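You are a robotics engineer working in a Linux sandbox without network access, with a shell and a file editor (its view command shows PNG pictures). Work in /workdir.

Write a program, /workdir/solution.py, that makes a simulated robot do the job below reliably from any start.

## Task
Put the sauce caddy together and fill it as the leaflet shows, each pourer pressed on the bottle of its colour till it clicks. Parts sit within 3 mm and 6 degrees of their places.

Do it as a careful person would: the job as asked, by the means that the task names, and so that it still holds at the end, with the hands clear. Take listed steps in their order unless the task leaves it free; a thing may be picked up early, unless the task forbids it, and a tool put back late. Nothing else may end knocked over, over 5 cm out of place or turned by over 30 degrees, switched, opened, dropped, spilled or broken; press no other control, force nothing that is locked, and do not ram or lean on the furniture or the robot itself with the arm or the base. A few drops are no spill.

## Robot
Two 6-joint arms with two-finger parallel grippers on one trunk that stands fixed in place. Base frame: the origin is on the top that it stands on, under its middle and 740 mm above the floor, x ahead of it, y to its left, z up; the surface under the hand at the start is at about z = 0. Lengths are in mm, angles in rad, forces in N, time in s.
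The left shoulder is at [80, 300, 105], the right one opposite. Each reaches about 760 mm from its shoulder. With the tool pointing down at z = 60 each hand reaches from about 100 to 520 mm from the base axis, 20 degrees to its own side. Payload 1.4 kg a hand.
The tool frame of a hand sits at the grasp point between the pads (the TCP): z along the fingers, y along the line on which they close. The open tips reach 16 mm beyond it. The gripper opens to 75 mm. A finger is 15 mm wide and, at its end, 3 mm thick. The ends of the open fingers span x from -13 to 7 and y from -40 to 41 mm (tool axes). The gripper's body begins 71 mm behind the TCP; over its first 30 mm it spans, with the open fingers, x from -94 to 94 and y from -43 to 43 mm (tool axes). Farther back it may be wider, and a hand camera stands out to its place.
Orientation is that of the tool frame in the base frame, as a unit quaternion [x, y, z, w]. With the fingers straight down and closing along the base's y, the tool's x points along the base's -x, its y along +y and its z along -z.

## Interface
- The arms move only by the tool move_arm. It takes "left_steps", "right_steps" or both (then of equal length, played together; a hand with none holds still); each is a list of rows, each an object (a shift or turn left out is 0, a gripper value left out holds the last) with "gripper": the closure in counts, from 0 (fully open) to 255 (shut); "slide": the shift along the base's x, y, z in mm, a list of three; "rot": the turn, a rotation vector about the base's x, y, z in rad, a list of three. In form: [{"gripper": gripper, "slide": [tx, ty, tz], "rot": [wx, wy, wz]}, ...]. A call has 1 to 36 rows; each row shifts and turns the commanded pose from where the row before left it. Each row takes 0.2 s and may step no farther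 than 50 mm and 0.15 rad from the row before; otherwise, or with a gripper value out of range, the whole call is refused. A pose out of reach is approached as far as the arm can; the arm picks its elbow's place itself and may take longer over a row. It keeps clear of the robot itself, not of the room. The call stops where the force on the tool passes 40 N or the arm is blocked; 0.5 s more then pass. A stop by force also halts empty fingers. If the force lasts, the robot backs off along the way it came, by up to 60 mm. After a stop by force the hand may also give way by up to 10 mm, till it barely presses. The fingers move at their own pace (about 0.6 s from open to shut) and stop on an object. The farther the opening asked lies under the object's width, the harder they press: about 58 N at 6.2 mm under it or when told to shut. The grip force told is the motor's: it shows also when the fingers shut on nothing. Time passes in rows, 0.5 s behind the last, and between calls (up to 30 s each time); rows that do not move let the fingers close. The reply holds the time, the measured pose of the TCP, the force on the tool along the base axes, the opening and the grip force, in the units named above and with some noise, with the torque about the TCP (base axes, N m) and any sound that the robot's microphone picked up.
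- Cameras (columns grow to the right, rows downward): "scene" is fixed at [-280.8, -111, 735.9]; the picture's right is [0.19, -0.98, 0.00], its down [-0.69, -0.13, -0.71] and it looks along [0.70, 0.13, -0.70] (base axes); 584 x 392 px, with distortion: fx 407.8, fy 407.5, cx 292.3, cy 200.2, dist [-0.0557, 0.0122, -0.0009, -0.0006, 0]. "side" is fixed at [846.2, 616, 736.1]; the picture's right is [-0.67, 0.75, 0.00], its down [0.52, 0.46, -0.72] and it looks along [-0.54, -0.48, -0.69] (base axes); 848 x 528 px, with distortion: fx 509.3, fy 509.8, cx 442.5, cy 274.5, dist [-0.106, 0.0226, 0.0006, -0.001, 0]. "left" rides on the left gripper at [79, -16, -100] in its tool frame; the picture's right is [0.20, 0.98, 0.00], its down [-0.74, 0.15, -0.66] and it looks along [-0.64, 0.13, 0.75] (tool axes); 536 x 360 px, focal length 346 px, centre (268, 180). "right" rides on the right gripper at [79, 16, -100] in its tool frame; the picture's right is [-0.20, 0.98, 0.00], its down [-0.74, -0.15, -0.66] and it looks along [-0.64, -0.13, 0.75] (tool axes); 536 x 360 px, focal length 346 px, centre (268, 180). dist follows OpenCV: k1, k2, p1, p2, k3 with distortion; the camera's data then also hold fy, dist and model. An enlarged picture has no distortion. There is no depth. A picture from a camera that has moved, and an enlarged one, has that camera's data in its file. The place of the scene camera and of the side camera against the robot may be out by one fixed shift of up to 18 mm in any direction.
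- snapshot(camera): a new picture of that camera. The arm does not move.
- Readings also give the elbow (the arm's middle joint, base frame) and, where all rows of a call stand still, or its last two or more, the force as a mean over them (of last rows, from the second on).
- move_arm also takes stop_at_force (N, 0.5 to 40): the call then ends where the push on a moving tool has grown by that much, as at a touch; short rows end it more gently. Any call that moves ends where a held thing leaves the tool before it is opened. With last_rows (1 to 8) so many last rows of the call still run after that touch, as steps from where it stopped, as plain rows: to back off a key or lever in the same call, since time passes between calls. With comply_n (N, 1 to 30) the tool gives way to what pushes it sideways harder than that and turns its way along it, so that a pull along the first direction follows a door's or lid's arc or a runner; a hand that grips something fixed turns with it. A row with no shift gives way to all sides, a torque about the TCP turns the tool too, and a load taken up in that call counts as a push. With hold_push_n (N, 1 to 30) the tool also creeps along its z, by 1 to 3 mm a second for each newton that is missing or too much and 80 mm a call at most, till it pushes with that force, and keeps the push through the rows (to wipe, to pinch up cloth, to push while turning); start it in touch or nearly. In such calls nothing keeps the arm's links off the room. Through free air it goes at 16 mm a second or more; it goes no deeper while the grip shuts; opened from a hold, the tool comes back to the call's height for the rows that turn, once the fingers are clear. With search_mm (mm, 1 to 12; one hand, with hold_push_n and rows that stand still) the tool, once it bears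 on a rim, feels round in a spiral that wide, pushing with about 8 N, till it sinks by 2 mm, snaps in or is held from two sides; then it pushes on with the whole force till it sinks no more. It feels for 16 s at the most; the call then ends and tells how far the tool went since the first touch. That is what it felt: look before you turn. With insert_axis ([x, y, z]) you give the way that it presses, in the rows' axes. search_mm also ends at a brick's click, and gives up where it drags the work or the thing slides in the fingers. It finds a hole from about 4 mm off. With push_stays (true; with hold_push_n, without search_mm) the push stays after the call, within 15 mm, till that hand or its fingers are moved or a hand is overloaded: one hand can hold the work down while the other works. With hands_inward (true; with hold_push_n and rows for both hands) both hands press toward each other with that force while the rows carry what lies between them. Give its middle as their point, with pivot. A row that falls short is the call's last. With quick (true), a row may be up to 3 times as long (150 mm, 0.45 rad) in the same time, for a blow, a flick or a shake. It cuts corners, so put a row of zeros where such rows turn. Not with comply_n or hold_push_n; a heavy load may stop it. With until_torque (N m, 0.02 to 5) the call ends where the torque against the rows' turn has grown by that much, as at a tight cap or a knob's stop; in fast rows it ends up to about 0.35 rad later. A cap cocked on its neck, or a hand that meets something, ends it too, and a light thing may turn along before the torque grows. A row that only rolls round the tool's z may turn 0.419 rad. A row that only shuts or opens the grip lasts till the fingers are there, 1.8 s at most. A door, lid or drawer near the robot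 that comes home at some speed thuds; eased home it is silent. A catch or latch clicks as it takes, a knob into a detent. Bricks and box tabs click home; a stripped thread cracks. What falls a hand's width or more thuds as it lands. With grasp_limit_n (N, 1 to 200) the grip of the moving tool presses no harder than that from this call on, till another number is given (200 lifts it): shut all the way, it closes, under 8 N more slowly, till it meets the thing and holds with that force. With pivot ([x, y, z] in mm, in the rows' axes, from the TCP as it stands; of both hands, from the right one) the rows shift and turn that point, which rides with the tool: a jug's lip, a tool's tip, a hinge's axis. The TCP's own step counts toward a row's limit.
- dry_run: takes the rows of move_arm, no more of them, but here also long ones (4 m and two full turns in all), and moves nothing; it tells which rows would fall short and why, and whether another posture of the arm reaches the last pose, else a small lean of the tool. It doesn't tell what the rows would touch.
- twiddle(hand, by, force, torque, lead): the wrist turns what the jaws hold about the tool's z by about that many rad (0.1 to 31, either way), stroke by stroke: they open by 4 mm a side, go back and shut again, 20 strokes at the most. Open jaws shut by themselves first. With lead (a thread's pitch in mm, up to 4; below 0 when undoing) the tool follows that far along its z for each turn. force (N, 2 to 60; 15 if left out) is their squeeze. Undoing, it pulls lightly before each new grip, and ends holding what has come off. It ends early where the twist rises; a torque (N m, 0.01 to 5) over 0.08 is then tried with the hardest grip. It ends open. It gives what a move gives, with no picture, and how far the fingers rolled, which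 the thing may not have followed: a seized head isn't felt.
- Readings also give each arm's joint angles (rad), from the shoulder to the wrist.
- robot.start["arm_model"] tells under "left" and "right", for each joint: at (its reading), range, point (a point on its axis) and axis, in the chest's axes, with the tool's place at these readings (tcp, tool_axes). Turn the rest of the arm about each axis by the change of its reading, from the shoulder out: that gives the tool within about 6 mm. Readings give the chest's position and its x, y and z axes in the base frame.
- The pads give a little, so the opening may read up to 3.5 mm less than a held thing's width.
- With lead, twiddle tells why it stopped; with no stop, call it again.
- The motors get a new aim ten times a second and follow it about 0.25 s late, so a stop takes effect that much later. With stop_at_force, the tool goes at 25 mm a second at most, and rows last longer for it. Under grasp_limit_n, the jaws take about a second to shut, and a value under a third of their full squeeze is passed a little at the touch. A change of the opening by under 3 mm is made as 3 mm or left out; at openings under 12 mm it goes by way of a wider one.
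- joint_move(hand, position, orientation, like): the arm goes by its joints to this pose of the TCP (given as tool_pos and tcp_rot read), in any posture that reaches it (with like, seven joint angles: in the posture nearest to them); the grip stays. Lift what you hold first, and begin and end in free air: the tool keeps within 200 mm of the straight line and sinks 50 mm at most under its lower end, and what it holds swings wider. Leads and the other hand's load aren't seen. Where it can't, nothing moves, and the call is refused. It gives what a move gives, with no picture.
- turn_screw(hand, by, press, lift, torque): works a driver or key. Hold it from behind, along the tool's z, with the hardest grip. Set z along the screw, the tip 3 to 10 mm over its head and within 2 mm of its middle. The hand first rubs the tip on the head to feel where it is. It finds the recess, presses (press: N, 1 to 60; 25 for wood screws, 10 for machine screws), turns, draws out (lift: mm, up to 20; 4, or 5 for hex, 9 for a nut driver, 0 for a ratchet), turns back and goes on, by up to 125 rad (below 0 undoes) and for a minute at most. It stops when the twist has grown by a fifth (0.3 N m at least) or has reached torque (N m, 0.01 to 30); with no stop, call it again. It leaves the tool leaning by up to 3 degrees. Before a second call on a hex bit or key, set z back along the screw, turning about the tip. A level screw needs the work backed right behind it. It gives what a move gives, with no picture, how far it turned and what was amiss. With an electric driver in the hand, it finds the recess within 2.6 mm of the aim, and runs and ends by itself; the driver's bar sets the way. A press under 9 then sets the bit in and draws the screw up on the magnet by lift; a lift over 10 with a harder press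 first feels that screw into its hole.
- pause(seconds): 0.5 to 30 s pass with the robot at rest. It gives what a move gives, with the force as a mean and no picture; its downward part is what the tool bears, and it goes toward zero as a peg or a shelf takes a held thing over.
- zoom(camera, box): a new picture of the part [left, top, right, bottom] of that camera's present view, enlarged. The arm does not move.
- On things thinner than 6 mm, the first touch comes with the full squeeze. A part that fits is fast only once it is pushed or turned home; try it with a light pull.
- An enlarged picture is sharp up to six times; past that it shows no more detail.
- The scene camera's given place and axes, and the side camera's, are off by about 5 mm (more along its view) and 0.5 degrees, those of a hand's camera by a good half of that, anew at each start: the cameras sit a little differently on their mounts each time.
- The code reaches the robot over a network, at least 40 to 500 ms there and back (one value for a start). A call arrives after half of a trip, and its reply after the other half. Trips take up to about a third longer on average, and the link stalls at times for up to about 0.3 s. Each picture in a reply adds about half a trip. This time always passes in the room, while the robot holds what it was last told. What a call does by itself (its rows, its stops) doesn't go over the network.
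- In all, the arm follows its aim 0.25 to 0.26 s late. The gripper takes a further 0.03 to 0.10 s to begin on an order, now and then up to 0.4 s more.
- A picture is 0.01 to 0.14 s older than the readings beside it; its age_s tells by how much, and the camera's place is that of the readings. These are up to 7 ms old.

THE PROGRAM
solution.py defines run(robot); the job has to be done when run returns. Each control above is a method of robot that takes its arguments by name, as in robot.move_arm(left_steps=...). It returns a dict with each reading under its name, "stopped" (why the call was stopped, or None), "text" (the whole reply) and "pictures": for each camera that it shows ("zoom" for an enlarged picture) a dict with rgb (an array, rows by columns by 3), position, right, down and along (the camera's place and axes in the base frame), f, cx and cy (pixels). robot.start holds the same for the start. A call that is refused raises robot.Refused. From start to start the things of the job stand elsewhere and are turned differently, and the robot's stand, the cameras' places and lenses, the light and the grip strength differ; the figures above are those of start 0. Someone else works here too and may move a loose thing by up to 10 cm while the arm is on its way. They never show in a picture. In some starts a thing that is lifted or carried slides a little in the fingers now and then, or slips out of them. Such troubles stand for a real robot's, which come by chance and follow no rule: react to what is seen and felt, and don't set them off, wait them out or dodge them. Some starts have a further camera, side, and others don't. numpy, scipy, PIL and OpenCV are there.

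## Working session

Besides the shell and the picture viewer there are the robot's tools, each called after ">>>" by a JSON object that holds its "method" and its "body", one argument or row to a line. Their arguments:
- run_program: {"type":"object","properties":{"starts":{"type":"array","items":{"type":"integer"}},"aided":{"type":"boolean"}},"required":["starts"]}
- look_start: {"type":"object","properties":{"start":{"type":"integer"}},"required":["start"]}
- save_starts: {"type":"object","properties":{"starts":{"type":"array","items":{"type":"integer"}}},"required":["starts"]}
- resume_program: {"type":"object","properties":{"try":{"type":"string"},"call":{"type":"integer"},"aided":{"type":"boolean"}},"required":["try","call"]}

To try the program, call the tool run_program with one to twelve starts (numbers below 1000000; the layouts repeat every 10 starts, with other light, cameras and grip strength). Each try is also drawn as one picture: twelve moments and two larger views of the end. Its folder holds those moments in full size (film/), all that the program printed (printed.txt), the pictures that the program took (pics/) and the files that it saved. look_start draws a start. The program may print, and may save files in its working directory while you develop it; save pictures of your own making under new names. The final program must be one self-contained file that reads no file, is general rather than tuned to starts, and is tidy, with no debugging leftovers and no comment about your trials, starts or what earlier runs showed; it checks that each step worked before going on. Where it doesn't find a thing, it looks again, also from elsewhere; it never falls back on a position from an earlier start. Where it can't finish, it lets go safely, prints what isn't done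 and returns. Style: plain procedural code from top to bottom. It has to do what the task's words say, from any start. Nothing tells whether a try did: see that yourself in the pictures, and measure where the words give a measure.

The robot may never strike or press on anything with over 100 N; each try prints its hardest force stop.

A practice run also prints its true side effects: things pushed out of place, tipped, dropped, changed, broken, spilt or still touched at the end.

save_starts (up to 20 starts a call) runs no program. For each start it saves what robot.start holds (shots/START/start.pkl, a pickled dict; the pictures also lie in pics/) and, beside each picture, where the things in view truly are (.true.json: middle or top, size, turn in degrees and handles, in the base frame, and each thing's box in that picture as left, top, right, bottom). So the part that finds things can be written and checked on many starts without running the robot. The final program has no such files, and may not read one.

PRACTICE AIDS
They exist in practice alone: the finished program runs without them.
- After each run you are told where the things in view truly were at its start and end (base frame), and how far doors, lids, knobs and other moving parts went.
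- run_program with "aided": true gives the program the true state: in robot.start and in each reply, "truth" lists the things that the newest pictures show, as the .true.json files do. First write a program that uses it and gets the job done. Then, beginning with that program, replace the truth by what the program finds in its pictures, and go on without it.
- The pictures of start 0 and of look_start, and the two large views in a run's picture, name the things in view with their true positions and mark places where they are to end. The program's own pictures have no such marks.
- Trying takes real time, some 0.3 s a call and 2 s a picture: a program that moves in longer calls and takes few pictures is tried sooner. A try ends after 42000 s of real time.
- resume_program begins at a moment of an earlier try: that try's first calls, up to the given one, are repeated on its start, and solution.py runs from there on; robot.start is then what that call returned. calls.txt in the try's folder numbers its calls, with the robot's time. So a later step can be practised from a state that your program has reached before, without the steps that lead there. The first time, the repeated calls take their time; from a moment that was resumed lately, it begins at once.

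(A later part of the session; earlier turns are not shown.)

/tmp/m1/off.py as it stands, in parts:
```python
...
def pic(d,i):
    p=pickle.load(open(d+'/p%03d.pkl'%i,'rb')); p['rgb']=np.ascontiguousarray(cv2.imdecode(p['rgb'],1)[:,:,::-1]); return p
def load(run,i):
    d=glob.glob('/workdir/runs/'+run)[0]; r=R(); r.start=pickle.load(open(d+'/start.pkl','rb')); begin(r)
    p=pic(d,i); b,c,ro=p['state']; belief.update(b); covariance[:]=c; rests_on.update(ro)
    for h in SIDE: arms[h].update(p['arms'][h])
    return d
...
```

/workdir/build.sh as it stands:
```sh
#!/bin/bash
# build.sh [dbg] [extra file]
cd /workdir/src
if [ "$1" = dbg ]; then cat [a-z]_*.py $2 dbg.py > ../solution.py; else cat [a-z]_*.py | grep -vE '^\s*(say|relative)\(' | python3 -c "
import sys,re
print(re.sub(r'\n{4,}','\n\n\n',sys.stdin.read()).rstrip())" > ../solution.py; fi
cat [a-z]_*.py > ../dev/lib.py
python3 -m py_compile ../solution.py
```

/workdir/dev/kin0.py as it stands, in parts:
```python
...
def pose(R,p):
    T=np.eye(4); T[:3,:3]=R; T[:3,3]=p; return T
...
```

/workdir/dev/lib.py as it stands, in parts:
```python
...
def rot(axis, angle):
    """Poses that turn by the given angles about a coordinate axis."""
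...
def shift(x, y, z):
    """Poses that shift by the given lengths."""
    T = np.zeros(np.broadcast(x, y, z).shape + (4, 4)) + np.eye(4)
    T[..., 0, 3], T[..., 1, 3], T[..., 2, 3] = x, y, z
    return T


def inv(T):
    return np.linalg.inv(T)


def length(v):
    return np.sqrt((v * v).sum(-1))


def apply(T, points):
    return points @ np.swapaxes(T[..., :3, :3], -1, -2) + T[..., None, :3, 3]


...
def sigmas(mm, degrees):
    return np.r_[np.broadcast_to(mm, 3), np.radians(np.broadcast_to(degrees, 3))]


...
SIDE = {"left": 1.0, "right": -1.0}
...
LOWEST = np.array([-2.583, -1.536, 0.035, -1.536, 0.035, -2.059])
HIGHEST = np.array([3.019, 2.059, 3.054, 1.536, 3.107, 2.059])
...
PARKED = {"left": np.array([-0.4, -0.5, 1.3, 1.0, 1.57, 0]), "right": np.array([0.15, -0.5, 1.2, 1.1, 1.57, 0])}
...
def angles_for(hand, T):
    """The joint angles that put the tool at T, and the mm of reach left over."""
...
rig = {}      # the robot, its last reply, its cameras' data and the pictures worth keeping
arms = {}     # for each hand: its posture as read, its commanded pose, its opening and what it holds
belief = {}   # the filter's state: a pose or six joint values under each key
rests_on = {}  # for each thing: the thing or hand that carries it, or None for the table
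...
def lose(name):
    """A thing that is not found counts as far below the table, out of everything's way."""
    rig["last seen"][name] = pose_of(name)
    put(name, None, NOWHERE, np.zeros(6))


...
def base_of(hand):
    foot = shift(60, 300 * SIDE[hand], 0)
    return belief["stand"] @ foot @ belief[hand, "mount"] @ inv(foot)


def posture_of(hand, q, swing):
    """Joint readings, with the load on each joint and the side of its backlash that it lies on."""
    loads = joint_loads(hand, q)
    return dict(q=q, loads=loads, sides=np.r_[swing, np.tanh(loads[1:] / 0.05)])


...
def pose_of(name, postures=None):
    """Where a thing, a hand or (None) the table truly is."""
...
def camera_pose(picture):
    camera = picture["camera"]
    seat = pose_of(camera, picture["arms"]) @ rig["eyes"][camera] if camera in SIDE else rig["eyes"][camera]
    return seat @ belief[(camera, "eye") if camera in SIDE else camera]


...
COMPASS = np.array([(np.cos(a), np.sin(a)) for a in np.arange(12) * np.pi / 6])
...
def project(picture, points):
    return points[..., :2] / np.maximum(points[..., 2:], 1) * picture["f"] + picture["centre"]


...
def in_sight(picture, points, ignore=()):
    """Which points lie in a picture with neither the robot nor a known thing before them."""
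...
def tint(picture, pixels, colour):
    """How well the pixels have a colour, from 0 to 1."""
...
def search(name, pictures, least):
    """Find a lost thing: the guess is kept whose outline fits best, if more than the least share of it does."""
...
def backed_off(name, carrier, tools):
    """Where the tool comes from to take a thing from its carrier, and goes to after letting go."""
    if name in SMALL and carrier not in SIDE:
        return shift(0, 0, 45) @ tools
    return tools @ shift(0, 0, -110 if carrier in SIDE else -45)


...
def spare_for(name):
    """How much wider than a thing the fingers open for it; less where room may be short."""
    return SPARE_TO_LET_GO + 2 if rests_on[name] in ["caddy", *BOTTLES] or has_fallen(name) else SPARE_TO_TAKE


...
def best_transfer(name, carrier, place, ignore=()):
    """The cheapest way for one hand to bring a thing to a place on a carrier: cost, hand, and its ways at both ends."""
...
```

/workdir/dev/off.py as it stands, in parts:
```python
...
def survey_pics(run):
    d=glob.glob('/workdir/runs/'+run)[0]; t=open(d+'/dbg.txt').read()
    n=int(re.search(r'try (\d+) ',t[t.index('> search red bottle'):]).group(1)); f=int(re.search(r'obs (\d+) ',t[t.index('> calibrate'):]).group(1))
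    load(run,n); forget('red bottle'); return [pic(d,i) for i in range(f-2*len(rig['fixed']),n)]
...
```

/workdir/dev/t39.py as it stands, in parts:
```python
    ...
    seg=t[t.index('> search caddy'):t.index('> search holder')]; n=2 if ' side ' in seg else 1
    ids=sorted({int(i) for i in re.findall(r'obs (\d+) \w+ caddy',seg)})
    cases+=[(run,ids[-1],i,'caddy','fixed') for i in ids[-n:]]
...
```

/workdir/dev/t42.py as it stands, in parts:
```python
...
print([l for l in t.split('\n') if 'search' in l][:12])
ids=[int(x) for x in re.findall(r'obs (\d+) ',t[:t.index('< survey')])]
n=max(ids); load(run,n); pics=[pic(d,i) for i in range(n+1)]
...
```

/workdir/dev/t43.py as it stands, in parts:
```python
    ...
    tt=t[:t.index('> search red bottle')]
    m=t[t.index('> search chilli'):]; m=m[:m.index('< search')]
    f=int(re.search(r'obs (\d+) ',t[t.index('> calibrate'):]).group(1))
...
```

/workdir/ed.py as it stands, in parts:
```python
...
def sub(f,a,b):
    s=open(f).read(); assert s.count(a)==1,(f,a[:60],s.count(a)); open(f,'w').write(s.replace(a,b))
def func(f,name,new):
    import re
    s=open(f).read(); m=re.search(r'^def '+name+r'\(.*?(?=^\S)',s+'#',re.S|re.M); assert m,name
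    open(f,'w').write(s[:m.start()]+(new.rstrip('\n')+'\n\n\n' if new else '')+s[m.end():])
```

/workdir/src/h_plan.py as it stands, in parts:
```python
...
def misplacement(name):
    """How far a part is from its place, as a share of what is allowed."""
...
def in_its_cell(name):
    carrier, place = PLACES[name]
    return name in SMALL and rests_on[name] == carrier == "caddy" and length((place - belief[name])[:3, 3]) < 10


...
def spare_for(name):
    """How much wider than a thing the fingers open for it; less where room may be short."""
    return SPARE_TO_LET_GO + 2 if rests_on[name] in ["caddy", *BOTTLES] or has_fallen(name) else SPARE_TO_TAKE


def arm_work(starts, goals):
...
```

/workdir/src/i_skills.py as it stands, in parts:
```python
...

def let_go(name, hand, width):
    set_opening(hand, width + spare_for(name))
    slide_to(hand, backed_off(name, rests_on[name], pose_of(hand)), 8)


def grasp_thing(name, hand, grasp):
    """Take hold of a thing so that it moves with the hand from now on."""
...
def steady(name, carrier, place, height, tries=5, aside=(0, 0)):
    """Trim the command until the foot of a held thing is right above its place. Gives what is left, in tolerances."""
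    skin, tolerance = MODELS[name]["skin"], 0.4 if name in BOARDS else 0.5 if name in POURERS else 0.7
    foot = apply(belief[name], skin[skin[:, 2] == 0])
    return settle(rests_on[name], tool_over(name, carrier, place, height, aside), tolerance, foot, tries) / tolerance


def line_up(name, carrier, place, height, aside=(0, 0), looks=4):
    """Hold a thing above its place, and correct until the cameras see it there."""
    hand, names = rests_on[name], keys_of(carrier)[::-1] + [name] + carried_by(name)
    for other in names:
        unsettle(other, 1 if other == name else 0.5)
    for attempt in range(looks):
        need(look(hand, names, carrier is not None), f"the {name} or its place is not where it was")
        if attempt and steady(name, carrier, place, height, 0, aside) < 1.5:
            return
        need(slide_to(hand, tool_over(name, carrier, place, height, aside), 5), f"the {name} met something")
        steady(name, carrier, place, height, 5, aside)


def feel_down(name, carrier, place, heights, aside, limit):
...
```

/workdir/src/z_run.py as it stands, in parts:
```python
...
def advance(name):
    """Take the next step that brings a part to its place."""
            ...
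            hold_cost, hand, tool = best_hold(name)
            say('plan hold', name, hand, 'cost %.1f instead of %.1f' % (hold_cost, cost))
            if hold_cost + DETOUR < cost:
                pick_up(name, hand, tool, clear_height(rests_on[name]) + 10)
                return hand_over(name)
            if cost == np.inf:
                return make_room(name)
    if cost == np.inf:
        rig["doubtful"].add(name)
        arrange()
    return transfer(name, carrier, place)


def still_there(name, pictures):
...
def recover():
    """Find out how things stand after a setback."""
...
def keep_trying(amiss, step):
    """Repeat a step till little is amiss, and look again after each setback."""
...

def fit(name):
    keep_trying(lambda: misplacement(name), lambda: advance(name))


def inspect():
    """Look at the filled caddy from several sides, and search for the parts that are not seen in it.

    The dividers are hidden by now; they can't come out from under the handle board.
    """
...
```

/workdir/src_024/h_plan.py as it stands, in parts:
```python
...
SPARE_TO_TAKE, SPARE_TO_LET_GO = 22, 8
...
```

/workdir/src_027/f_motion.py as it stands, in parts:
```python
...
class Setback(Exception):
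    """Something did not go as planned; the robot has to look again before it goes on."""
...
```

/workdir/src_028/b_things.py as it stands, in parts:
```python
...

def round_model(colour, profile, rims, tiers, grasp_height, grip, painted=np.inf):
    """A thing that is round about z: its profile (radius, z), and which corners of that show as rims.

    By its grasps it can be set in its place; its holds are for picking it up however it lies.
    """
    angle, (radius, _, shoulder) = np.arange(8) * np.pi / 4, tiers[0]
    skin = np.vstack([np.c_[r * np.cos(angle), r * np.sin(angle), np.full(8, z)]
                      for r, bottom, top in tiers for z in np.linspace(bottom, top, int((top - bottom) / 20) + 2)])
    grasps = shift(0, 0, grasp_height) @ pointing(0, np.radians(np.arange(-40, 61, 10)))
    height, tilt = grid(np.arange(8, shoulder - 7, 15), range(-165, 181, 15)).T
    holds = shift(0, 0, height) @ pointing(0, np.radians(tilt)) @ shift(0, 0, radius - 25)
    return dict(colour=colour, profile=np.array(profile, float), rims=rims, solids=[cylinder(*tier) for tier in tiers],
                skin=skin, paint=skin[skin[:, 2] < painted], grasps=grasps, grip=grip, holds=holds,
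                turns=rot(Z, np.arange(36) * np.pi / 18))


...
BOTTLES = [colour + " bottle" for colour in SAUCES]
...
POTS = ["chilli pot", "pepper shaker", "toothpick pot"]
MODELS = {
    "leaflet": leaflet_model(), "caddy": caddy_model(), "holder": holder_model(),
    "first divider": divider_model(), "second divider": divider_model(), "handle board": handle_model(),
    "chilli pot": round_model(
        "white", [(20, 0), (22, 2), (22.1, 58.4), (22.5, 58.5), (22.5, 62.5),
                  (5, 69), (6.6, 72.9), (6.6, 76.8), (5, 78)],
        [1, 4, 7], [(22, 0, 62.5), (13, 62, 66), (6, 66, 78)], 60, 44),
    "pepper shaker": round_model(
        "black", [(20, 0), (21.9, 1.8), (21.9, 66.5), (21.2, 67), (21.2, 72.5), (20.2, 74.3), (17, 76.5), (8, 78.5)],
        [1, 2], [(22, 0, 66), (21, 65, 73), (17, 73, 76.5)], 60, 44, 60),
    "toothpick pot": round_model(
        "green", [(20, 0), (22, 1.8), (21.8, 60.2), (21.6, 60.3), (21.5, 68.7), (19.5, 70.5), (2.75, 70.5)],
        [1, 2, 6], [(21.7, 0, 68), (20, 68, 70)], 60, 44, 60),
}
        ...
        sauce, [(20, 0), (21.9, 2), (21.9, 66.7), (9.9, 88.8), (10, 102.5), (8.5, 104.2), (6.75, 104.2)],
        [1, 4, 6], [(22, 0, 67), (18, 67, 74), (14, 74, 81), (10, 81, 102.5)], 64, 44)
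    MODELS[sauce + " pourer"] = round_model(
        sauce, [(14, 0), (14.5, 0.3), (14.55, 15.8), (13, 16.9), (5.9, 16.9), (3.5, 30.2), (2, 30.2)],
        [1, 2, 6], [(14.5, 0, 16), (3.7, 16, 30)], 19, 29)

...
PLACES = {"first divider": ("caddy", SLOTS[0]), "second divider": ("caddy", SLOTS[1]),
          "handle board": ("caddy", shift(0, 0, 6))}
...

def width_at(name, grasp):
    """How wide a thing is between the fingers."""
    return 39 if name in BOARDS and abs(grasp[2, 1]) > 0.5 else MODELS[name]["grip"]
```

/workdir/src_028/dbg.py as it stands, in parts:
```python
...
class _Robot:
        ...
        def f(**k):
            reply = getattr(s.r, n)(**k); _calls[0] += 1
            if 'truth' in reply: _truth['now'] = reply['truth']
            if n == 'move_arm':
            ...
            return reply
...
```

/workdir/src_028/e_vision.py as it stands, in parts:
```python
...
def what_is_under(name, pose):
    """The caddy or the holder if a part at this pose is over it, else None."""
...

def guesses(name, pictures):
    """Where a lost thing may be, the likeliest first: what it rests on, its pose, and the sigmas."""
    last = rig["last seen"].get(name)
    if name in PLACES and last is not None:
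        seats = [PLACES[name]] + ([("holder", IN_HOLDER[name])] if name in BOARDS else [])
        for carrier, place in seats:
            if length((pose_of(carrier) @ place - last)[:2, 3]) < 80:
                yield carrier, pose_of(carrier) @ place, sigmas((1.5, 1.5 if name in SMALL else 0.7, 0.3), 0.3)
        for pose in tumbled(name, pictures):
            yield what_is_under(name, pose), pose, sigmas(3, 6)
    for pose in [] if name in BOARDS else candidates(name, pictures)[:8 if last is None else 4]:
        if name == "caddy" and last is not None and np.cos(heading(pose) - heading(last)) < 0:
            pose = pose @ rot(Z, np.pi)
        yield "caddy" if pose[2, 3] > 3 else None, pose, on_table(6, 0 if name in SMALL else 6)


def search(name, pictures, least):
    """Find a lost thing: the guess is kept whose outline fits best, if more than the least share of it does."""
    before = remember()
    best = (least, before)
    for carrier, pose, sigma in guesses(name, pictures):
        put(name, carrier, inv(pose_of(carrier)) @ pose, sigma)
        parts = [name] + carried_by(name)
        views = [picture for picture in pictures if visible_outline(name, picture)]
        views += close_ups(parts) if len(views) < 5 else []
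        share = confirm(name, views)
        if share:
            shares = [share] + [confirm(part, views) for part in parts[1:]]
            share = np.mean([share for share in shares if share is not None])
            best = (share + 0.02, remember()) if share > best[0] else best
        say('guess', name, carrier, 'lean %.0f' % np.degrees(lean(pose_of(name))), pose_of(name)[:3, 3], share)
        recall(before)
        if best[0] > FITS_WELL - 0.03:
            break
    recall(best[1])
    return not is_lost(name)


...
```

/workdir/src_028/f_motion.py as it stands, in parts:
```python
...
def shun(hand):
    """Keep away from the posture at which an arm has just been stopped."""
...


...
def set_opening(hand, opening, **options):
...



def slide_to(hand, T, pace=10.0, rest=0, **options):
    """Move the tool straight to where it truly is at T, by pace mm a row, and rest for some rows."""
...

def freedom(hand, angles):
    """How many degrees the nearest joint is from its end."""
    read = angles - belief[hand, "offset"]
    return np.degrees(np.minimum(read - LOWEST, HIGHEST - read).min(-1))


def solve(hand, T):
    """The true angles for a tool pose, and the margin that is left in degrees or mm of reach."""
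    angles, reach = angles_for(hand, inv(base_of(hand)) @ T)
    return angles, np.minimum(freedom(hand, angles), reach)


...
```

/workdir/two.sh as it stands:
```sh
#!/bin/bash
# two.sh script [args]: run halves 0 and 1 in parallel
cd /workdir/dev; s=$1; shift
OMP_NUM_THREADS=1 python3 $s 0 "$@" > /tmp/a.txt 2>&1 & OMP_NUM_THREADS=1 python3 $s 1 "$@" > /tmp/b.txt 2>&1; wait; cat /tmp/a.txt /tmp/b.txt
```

```bash
cd /workdir; cp -r src src_029
cat > e_tmp.py <<'E'
from ed import *
sub('b_things.py','(6, 66, 78)], 60, 44),','(6, 66, 78)], 44),')
sub('b_things.py','(17, 73, 76.5)], 60, 44, 60),','(17, 73, 76.5)], 44, painted=60),')
sub('b_things.py','(20, 68, 70)], 60, 44, 60),','(20, 68, 70)], 44, painted=60),')
sub('b_things.py','(10, 81, 102.5)], 64, 44)','(10, 81, 102.5)], 44)')
sub('b_things.py','(3.7, 16, 30)], 19, 29)','(3.7, 16, 30)], 29, grasp_height=19)')
sub('b_things.py','def round_model(colour, profile, rims, tiers, grasp_height, grip, painted=np.inf):','def round_model(colour, profile, rims, tiers, grip, grasp_height=64, painted=np.inf):')
sub('b_things.py','''    By its grasps it can be set in its place; its holds are for picking it up however it lies.
''','''    By its grasps it can be set in its place, with the fingertips above the caddy's rim;
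    its holds are for picking it up however it lies.
''')
func('f_motion.py','freedom','''def freedom(hand, angles):
    """How many degrees the nearest joint is from its end, as it is read or as it truly stands."""
    read = angles - belief[hand, "offset"]
    return np.degrees(np.minimum(np.minimum(read, angles) - LOWEST, HIGHEST - np.maximum(read, angles)).min(-1))
''')
func('f_motion.py','solve','''def solve(hand, T):
    """The true angles for a tool pose, and one margin for the degrees and the mm of reach that are left."""
    angles, reach = angles_for(hand, inv(base_of(hand)) @ T)
    return angles, 1 / (1 / np.maximum(freedom(hand, angles), 0.01) + 1 / np.maximum(reach, 0.01))
''')
func('i_skills.py','let_go','''def let_go(name, hand, width):
    set_opening(hand, width + spare_for(name))
    if arms[hand]["opening"] < width + spare_for(name) - 2:  # the fingers bear on something and would drag it along
        set_opening(hand, (width + arms[hand]["opening"]) / 2)
    slide_to(hand, backed_off(name, rests_on[name], pose_of(hand)), 8)
''')
sub('i_skills.py','''        steady(name, carrier, place, height, 5, aside)

''','''        if steady(name, carrier, place, height, 5, aside) > 8:
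            shun(hand)
            raise Setback(f"the {name} can't be held over its place")

''')
E
python3 e_tmp.py && ./build.sh dbg && cd dev && cat > t67.py <<'E'
# lid colour statistics: body colour at the lid end, at the foot end, at the body
from off import *
import os,re,sys
def ends(name,pictures):
    H=MODELS[name]['profile'][-1,1]; o=[]
    ring=lambda r,z: np.c_[r*COMPASS,np.full(12,z)]
    top=np.vstack([ring(22.3,H-8),ring(22.3,H-5),ring(14,H+.3),ring(8,H+.3)]); foot=top*(1,1,-1)+(0,0,H); body=np.vstack([ring(22.3,z) for z in (H-18,H-23)])
    for P in (top,foot,body):
        v=[]
        for p in pictures:
            W=apply(pose_of(name,p['arms']),P); W=W[in_sight(p,W)]
            v+=list(tint(p,project(p,apply(inv(camera_pose(p)),W)),MODELS[name]['colour']))
        o+=[np.mean(v) if v else np.nan,len(v)]
    return o
half=int(sys.argv[1])
for d in sorted(glob.glob('/workdir/runs/02[89]_*'))[half::2]:
    run=d.split('/')[-1]; t=open(d+'/dbg.txt').read(); row=run
    for n in POTS:
        a=t.index('> search '+n); b=t.index('< search',a); ids=sorted({int(i) for i in re.findall(r'obs (\d+) \w+ '+n+' OK',t[a:b])})
        nxt=int(re.search(r'obs (\d+) ',t[t.index('< survey'):]).group(1)); load(run,nxt)
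        e=ends(n,[pic(d,i) for i in ids]); row+=' | %s %.2f %.2f %.2f'%(n[:3],e[0],e[2],e[4])
        if '> inspect' in t:
            a=t.rindex('> inspect'); ids=sorted({int(i) for i in re.findall(r'obs (\d+) \w+ '+n,t[a:])})
            if ids: load(run,max(ids)); e=ends(n,[pic(d,i) for i in ids]); row+=' in %.2f %.2f'%(e[0],e[4])
    print(row,flush=True)
E
cd ..; ./two.sh t67.py
```

```text
028_start110 | chi 0.30 0.20 0.34 in 0.25 0.24 | pep 0.05 0.77 0.57 in 0.23 0.44 | too 0.00 0.29 0.32 in 0.00 0.05
028_start112 | chi 0.61 0.05 0.56 in 0.22 0.04 | pep 0.08 0.68 0.53 in 0.21 0.23 | too 0.00 0.30 0.28 in 0.00 0.22
028_start114 | chi 0.45 0.01 0.44 in 0.24 0.06 | pep 0.09 0.62 0.62 in 0.21 0.25 | too 0.00 0.27 0.28 in 0.00 0.04
028_start116 | chi 0.40 0.03 0.44 in 0.23 0.13 | pep 0.02 0.67 0.48 in 0.13 0.30 | too 0.00 0.33 0.52 in 0.00 0.04
028_start118 | chi 0.33 0.03 0.34 in 0.25 0.14 | pep 0.14 0.81 0.56 in 0.26 0.45 | too 0.00 0.38 0.30 in 0.00 0.20
028_start121 | chi 0.54 0.04 0.37 in 0.10 0.01 | pep 0.01 0.68 0.58 in 0.16 0.47 | too 0.00 0.37 0.45 in 0.00 0.20
029_start130 | chi 0.48 0.09 0.22 in 0.24 0.14 | pep 0.24 0.70 0.65 in 0.26 0.42 | too 0.00 0.35 0.44 in 0.00 0.11
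029_start132 | chi 0.33 0.10 0.35 in 0.25 0.07 | pep 0.04 0.78 0.58 in 0.24 0.36 | too 0.00 0.40 0.44 in 0.00 0.35
029_start134 | chi 0.44 0.00 0.41 in 0.19 0.01 | pep 0.10 0.73 0.71 in 0.18 0.49 | too 0.00 0.39 0.29 in 0.00 0.20
029_start136 | chi 0.41 0.08 0.46 in 0.31 0.32 | pep 0.02 0.69 0.51 in 0.20 0.48 | too 0.00 0.45 0.52 in 0.00 0.30
029_start138 | chi 0.37 0.03 0.44 in 0.29 0.11 | pep 0.04 0.74 0.59 in 0.20 0.46 | too 0.00 0.37 0.08 in 0.00 0.05
029_start143 | chi 0.41 0.11 0.28 in 0.26 0.19 | pep 0.13 0.70 0.69 in 0.18 0.26 | too 0.00 0.40 0.42 in 0.00 0.14
028_start111 | chi 0.48 0.05 0.40 in 0.13 0.02 | pep 0.02 0.71 0.53 in 0.24 0.55 | too 0.00 0.23 0.42 in 0.00 0.12
028_start113 | chi 0.50 0.13 0.40 in 0.33 0.32 | pep 0.03 0.66 0.53 in 0.22 0.37 | too 0.00 0.43 0.39 in 0.00 0.15
028_start115 | chi 0.45 0.05 0.30 in 0.31 0.36 | pep 0.14 0.65 0.49 in 0.14 0.25 | too 0.00 0.25 0.40 in 0.00 0.15
028_start117 | chi 0.41 0.05 0.51 in 0.25 0.35 | pep 0.11 0.72 0.67 in 0.13 0.20 | too 0.00 0.32 0.26 in 0.00 0.06
028_start119 | chi 0.35 0.03 0.30 in 0.48 0.33 | pep 0.05 0.69 0.60 in 0.15 0.46 | too 0.00 0.36 0.38 in 0.00 0.20
028_start123 | chi 0.53 0.12 0.57 in 0.23 0.29 | pep 0.07 0.68 0.62 in 0.24 0.33 | too 0.00 0.49 0.41 in 0.00 0.12
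029_start131 | chi 0.55 0.06 0.58 | pep 0.02 0.63 0.50 | too 0.00 0.38 0.52
029_start133 | chi 0.57 0.17 0.57 in 0.26 0.25 | pep 0.11 0.68 0.62 in 0.25 0.39 | too 0.00 0.49 0.44 in 0.00 0.09
029_start135 | chi 0.32 0.08 0.48 in 0.28 0.43 | pep 0.07 0.79 0.67 in 0.13 0.38 | too 0.00 0.25 0.33 in 0.58 0.17
029_start137 | chi 0.43 0.03 0.59 in 0.32 0.33 | pep 0.05 0.69 0.64 in 0.19 0.22 | too 0.00 0.35 0.34 in 0.00 0.10
029_start139 | chi 0.43 0.06 0.54 in 0.23 0.12 | pep 0.06 0.64 0.65 in 0.20 0.31 | too 0.00 0.30 0.36 in 0.00 0.07
029_start147 | chi 0.44 0.04 0.49 in 0.31 0.19 | pep 0.09 0.73 0.70 in 0.17 0.19 | too 0.00 0.40 0.42 in 0.00 0.07
```

```bash
cd /workdir; cat > e_tmp.py <<'E'
from ed import *
sub('b_things.py','''def width_at(name, grasp):''','''def turned_over(name):
    """The other way up in which a pot looks much the same."""
    height = max(pose[2, 3] + half[2] for pose, half, _ in MODELS[name]["solids"] if half[0] > 15)
    return shift(0, 0, height) @ rot(X, np.pi)


def width_at(name, grasp):''')
sub('e_vision.py','''def guesses(name, pictures):''','''def upside_down(name, pictures):
    """Whether a pot shows more of its body's colour where its lid should be than where its foot should be."""
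    if name not in POTS or name not in rig["last seen"] or MODELS[name]["colour"] == "white":
        return False
    rings = ((22.3, 5), (22.3, 8), (14, -2.5), (8, -2.5))
    foot, amounts = np.vstack([np.c_[radius * COMPASS, np.full(12, z)] for radius, z in rings]), []
    for points, usual in ((apply(turned_over(name), foot), 0.0), (foot, 0.42)):
        tints = 5 * [usual]
        for picture in pictures:
            spots = apply(pose_of(name, picture["arms"]), points)
            pixels = project(picture, apply(inv(camera_pose(picture)), spots[in_sight(picture, spots)]))
            tints += list(tint(picture, pixels, MODELS[name]["colour"]))
        amounts.append(np.mean(tints))
    return amounts[0] > amounts[1]


def guesses(name, pictures):''')
sub('e_vision.py','''            yield what_is_under(name, pose), pose, sigmas(3, 6)
''','''            for way_up in [pose, pose @ turned_over(name)] if name in POTS else [pose]:
                yield what_is_under(name, pose), way_up, sigmas(3, 6)
''')
sub('e_vision.py','''        if share:
            shares = [share]''','''        if share and not upside_down(name, views):
            shares = [share]''')
sub('z_run.py','''            rig["doubtful"].add(name)
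    if rig["doubtful"]:
        recover()''','''            rig["doubtful"].add(name)
        elif upside_down(name, pictures):
            lose(name)
    if rig["doubtful"] or any(map(is_lost, POTS)):
        recover()''')
E
python3 e_tmp.py && ./build.sh dbg && cd dev && cat > t68.py <<'E'
# can things that stand against a wall of their cell be taken again?
from off import *
import sys,os
half=int(sys.argv[1])
for d in sorted(glob.glob('/workdir/runs/029_*'))[half::2]:
    run=d.split('/')[-1]; n=max(int(f[-7:-4]) for f in glob.glob(d+'/p[0-9][0-9][0-9].pkl')); load(run,n); rig['unknown']=[]
    for h in SIDE: arms[h].update(posture_of(h,PARKED[h],0))
    for m,(c,p) in PLACES.items(): rests_on[m]=c; belief[m]=p
    row=run
    for spare in (10,8,6):
        lib.spare_for=lambda name: spare; bad=[]; cs=[]
        for m in BOTTLES+POTS:
            for dx,dy in ((4.5,4.5),(-4.5,4.5),(4.5,-4.5),(-4.5,-4.5)):
                belief[m]=shift(dx,dy,0)@PLACES[m][1]; c=lib.best_transfer(m,*PLACES[m])[0]; cs.append(c)
                if c==np.inf: bad.append(m[:3])
            belief[m]=PLACES[m][1]
        row+=' | %d: med %.1f >7.5: %d inf %s'%(spare,np.median(cs),(np.array(cs)>7.5).sum(),' '.join(bad))
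    print(row,flush=True)
E
cd ..; ./two.sh t68.py
```

```text
029_start130 | 10: med 1.5 >7.5: 7 inf red blu blu blu blu pep pep | 8: med 1.5 >7.5: 7 inf blu blu blu blu | 6: med 1.5 >7.5: 1 inf 
029_start132 | 10: med 1.4 >7.5: 7 inf blu blu blu blu pep pep | 8: med 1.3 >7.5: 6 inf blu blu blu blu pep | 6: med 1.3 >7.5: 0 inf 
029_start134 | 10: med 1.7 >7.5: 8 inf red blu blu blu blu pep pep pep | 8: med 1.8 >7.5: 8 inf blu blu blu blu pep | 6: med 2.0 >7.5: 3 inf 
029_start136 | 10: med 1.3 >7.5: 7 inf blu blu blu blu pep pep | 8: med 1.3 >7.5: 4 inf blu blu blu blu | 6: med 1.1 >7.5: 2 inf blu
029_start138 | 10: med 1.0 >7.5: 7 inf blu blu blu blu chi pep pep | 8: med 1.0 >7.5: 5 inf blu blu blu blu | 6: med 1.0 >7.5: 3 inf blu
029_start143 | 10: med 4.0 >7.5: 9 inf blu blu blu blu pep pep | 8: med 3.7 >7.5: 8 inf blu blu blu blu | 6: med 3.3 >7.5: 3 inf 
029_start131 | 10: med inf >7.5: 13 inf blu blu blu blu yel yel chi pep pep pep pep too too | 8: med 5.7 >7.5: 11 inf blu blu blu blu chi too too | 6: med 3.2 >7.5: 3 inf blu blu too
029_start133 | 10: med 1.7 >7.5: 6 inf blu blu blu blu pep pep | 8: med 1.8 >7.5: 4 inf blu blu blu blu | 6: med 1.7 >7.5: 4 inf blu blu blu blu
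029_start135 | 10: med 3.1 >7.5: 6 inf blu blu blu blu pep pep | 8: med 2.8 >7.5: 6 inf blu blu blu blu pep | 6: med 2.4 >7.5: 1 inf 
029_start137 | 10: med 8.7 >7.5: 12 inf red red blu blu blu blu chi chi pep pep pep | 8: med 4.6 >7.5: 9 inf blu blu blu blu chi chi | 6: med 3.3 >7.5: 2 inf 
029_start139 | 10: med 1.5 >7.5: 7 inf red blu blu blu blu pep pep | 8: med 1.5 >7.5: 6 inf blu blu blu blu | 6: med 1.4 >7.5: 1 inf 
029_start147 | 10: med 7.5 >7.5: 12 inf red red blu blu blu blu chi chi pep pep pep | 8: med 4.4 >7.5: 9 inf blu blu blu blu chi chi | 6: med 3.2 >7.5: 2 inf 
```

```bash
cd /workdir; cat > e_tmp.py <<'E'
from ed import *
sub('h_plan.py','''less where room may be short."""
''','''less where room may be short."""
    if in_its_cell(name):
        return SPARE_TO_LET_GO - 2 * (misplacement(name) > 1)
''')
func('z_run.py','fit','''def fit(name):
    """Bring a part to its place. One that only stands off the middle of its cell does not hold up the rest."""
    try:
        keep_trying(lambda: misplacement(name), lambda: advance(name))
    except Setback:
        if not in_its_cell(name):
            raise
''')
E
python3 e_tmp.py && ./build.sh dbg && timeout 570 ./two.sh mock.py 0 10 | cut -c1-250
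```

```text
0 FAIL ^^^^^
  File "/workdir/dev/lib.py", line 2073, in take_hold
    set_opening(hand, width + spare_for(name))
              cad (515,100,48) (515,100,48) hold (537,388,-157) moves 0 worst 0.0  cpu 17 []
2 OK cad (334,119,121) (334,119,121) hold (535,435,-153) moves 12 worst 1.3 blue bottle cpu 19 []
4 FAIL ^^^^^
  File "/workdir/dev/lib.py", line 2073, in take_hold
    set_opening(hand, width + spare_for(name))
              cad (404,-106,50) (404,-106,50) hold (633,59,176) moves 0 worst 0.0  cpu 13 []
6 FAIL ^^^^^
  File "/workdir/dev/lib.py", line 2073, in take_hold
    set_opening(hand, width + spare_for(name))
              cad (455,135,41) (455,135,41) hold (525,431,-146) moves 0 worst 0.0  cpu 17 []
8 OK cad (293,331,-14) (293,331,-14) hold (605,399,-139) moves 12 worst 3.5 handle board cpu 17 []
1 FAIL ^^^^^
  File "/workdir/dev/lib.py", line 2073, in take_hold
    set_opening(hand, width + spare_for(name))
              cad (453,-60,30) (453,-60,30) hold (732,-108,166) moves 1 worst 0.4 chilli pot cpu 19 []
3 FAIL ^^^^^
  File "/workdir/dev/lib.py", line 2073, in take_hold
    set_opening(hand, width + spare_for(name))
              cad (437,26,-89) (437,26,-89) hold (701,34,166) moves 0 worst 0.0  cpu 18 []
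5 FAIL ^^^^
  File "/workdir/dev/lib.py", line 2073, in take_hold
    set_opening(hand, width + spare_for(name))
               cad (428,27,-177) (428,27,-177) hold (662,112,-158) moves 0 worst 0.0  cpu 13 []
7 FAIL ^^^^
  File "/workdir/dev/lib.py", line 2073, in take_hold
    set_opening(hand, width + spare_for(name))
               cad (401,-17,173) (401,-17,173) hold (717,22,173) moves 0 worst 0.0  cpu 7 []
9 FAIL ^^^^^
  File "/workdir/dev/lib.py", line 2073, in take_hold
    set_opening(hand, width + spare_for(name))
              cad (360,129,-56) (360,129,-56) hold (564,-134,172) moves 0 worst 0.0  cpu 16 []
```

```bash
cd /workdir; cat > e_tmp.py <<'E'
from ed import *
func('h_plan.py','in_its_cell','''def in_its_cell(name):
    if name not in BOTTLES + POTS or rests_on[name] != "caddy":
        return False
    return length((PLACES[name][1] - belief[name])[:3, 3]) < 10
''')
E
python3 e_tmp.py && ./build.sh dbg && timeout 570 ./two.sh mock.py 0 10 | cut -c1-250
```

```text
0 OK cad (515,100,48) (359,177,27) hold (537,388,-157) moves 12 worst 1.3 yellow pourer cpu 30 []
2 OK cad (334,119,121) (334,119,121) hold (535,435,-153) moves 12 worst 1.3 blue bottle cpu 16 []
4 OK cad (404,-106,50) (346,-84,92) hold (633,59,176) moves 13 worst 2.9 handle board cpu 26 []
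6 OK cad (455,135,41) (332,183,91) hold (525,431,-146) moves 13 worst 2.7 blue bottle cpu 31 []
8 OK cad (293,331,-14) (293,331,-14) hold (605,399,-139) moves 12 worst 3.5 handle board cpu 15 []
1 OK cad (453,-60,30) (363,-106,25) hold (732,-108,166) moves 13 worst 2.1 first divider cpu 31 []
3 OK cad (437,26,-89) (390,-94,-140) hold (701,34,166) moves 13 worst 8.1 first divider cpu 31 []
5 OK cad (428,27,-177) (428,27,-177) hold (662,112,-158) moves 12 worst 2.8 blue pourer cpu 29 []
7 OK cad (401,-17,173) (401,-17,173) hold (717,22,173) moves 12 worst 3.0 blue bottle cpu 18 []
9 OK cad (360,129,-56) (312,87,-85) hold (564,-134,172) moves 13 worst 1.9 red bottle cpu 28 []
```

```bash
cd /workdir; timeout 575 ./two.sh mock.py 10 40 | cut -c1-200 | awk '{ if ($2=="OK" && $NF=="[]") ok++; else print } END {print ok, "clean OK"}'
```

```text
30 clean OK
```

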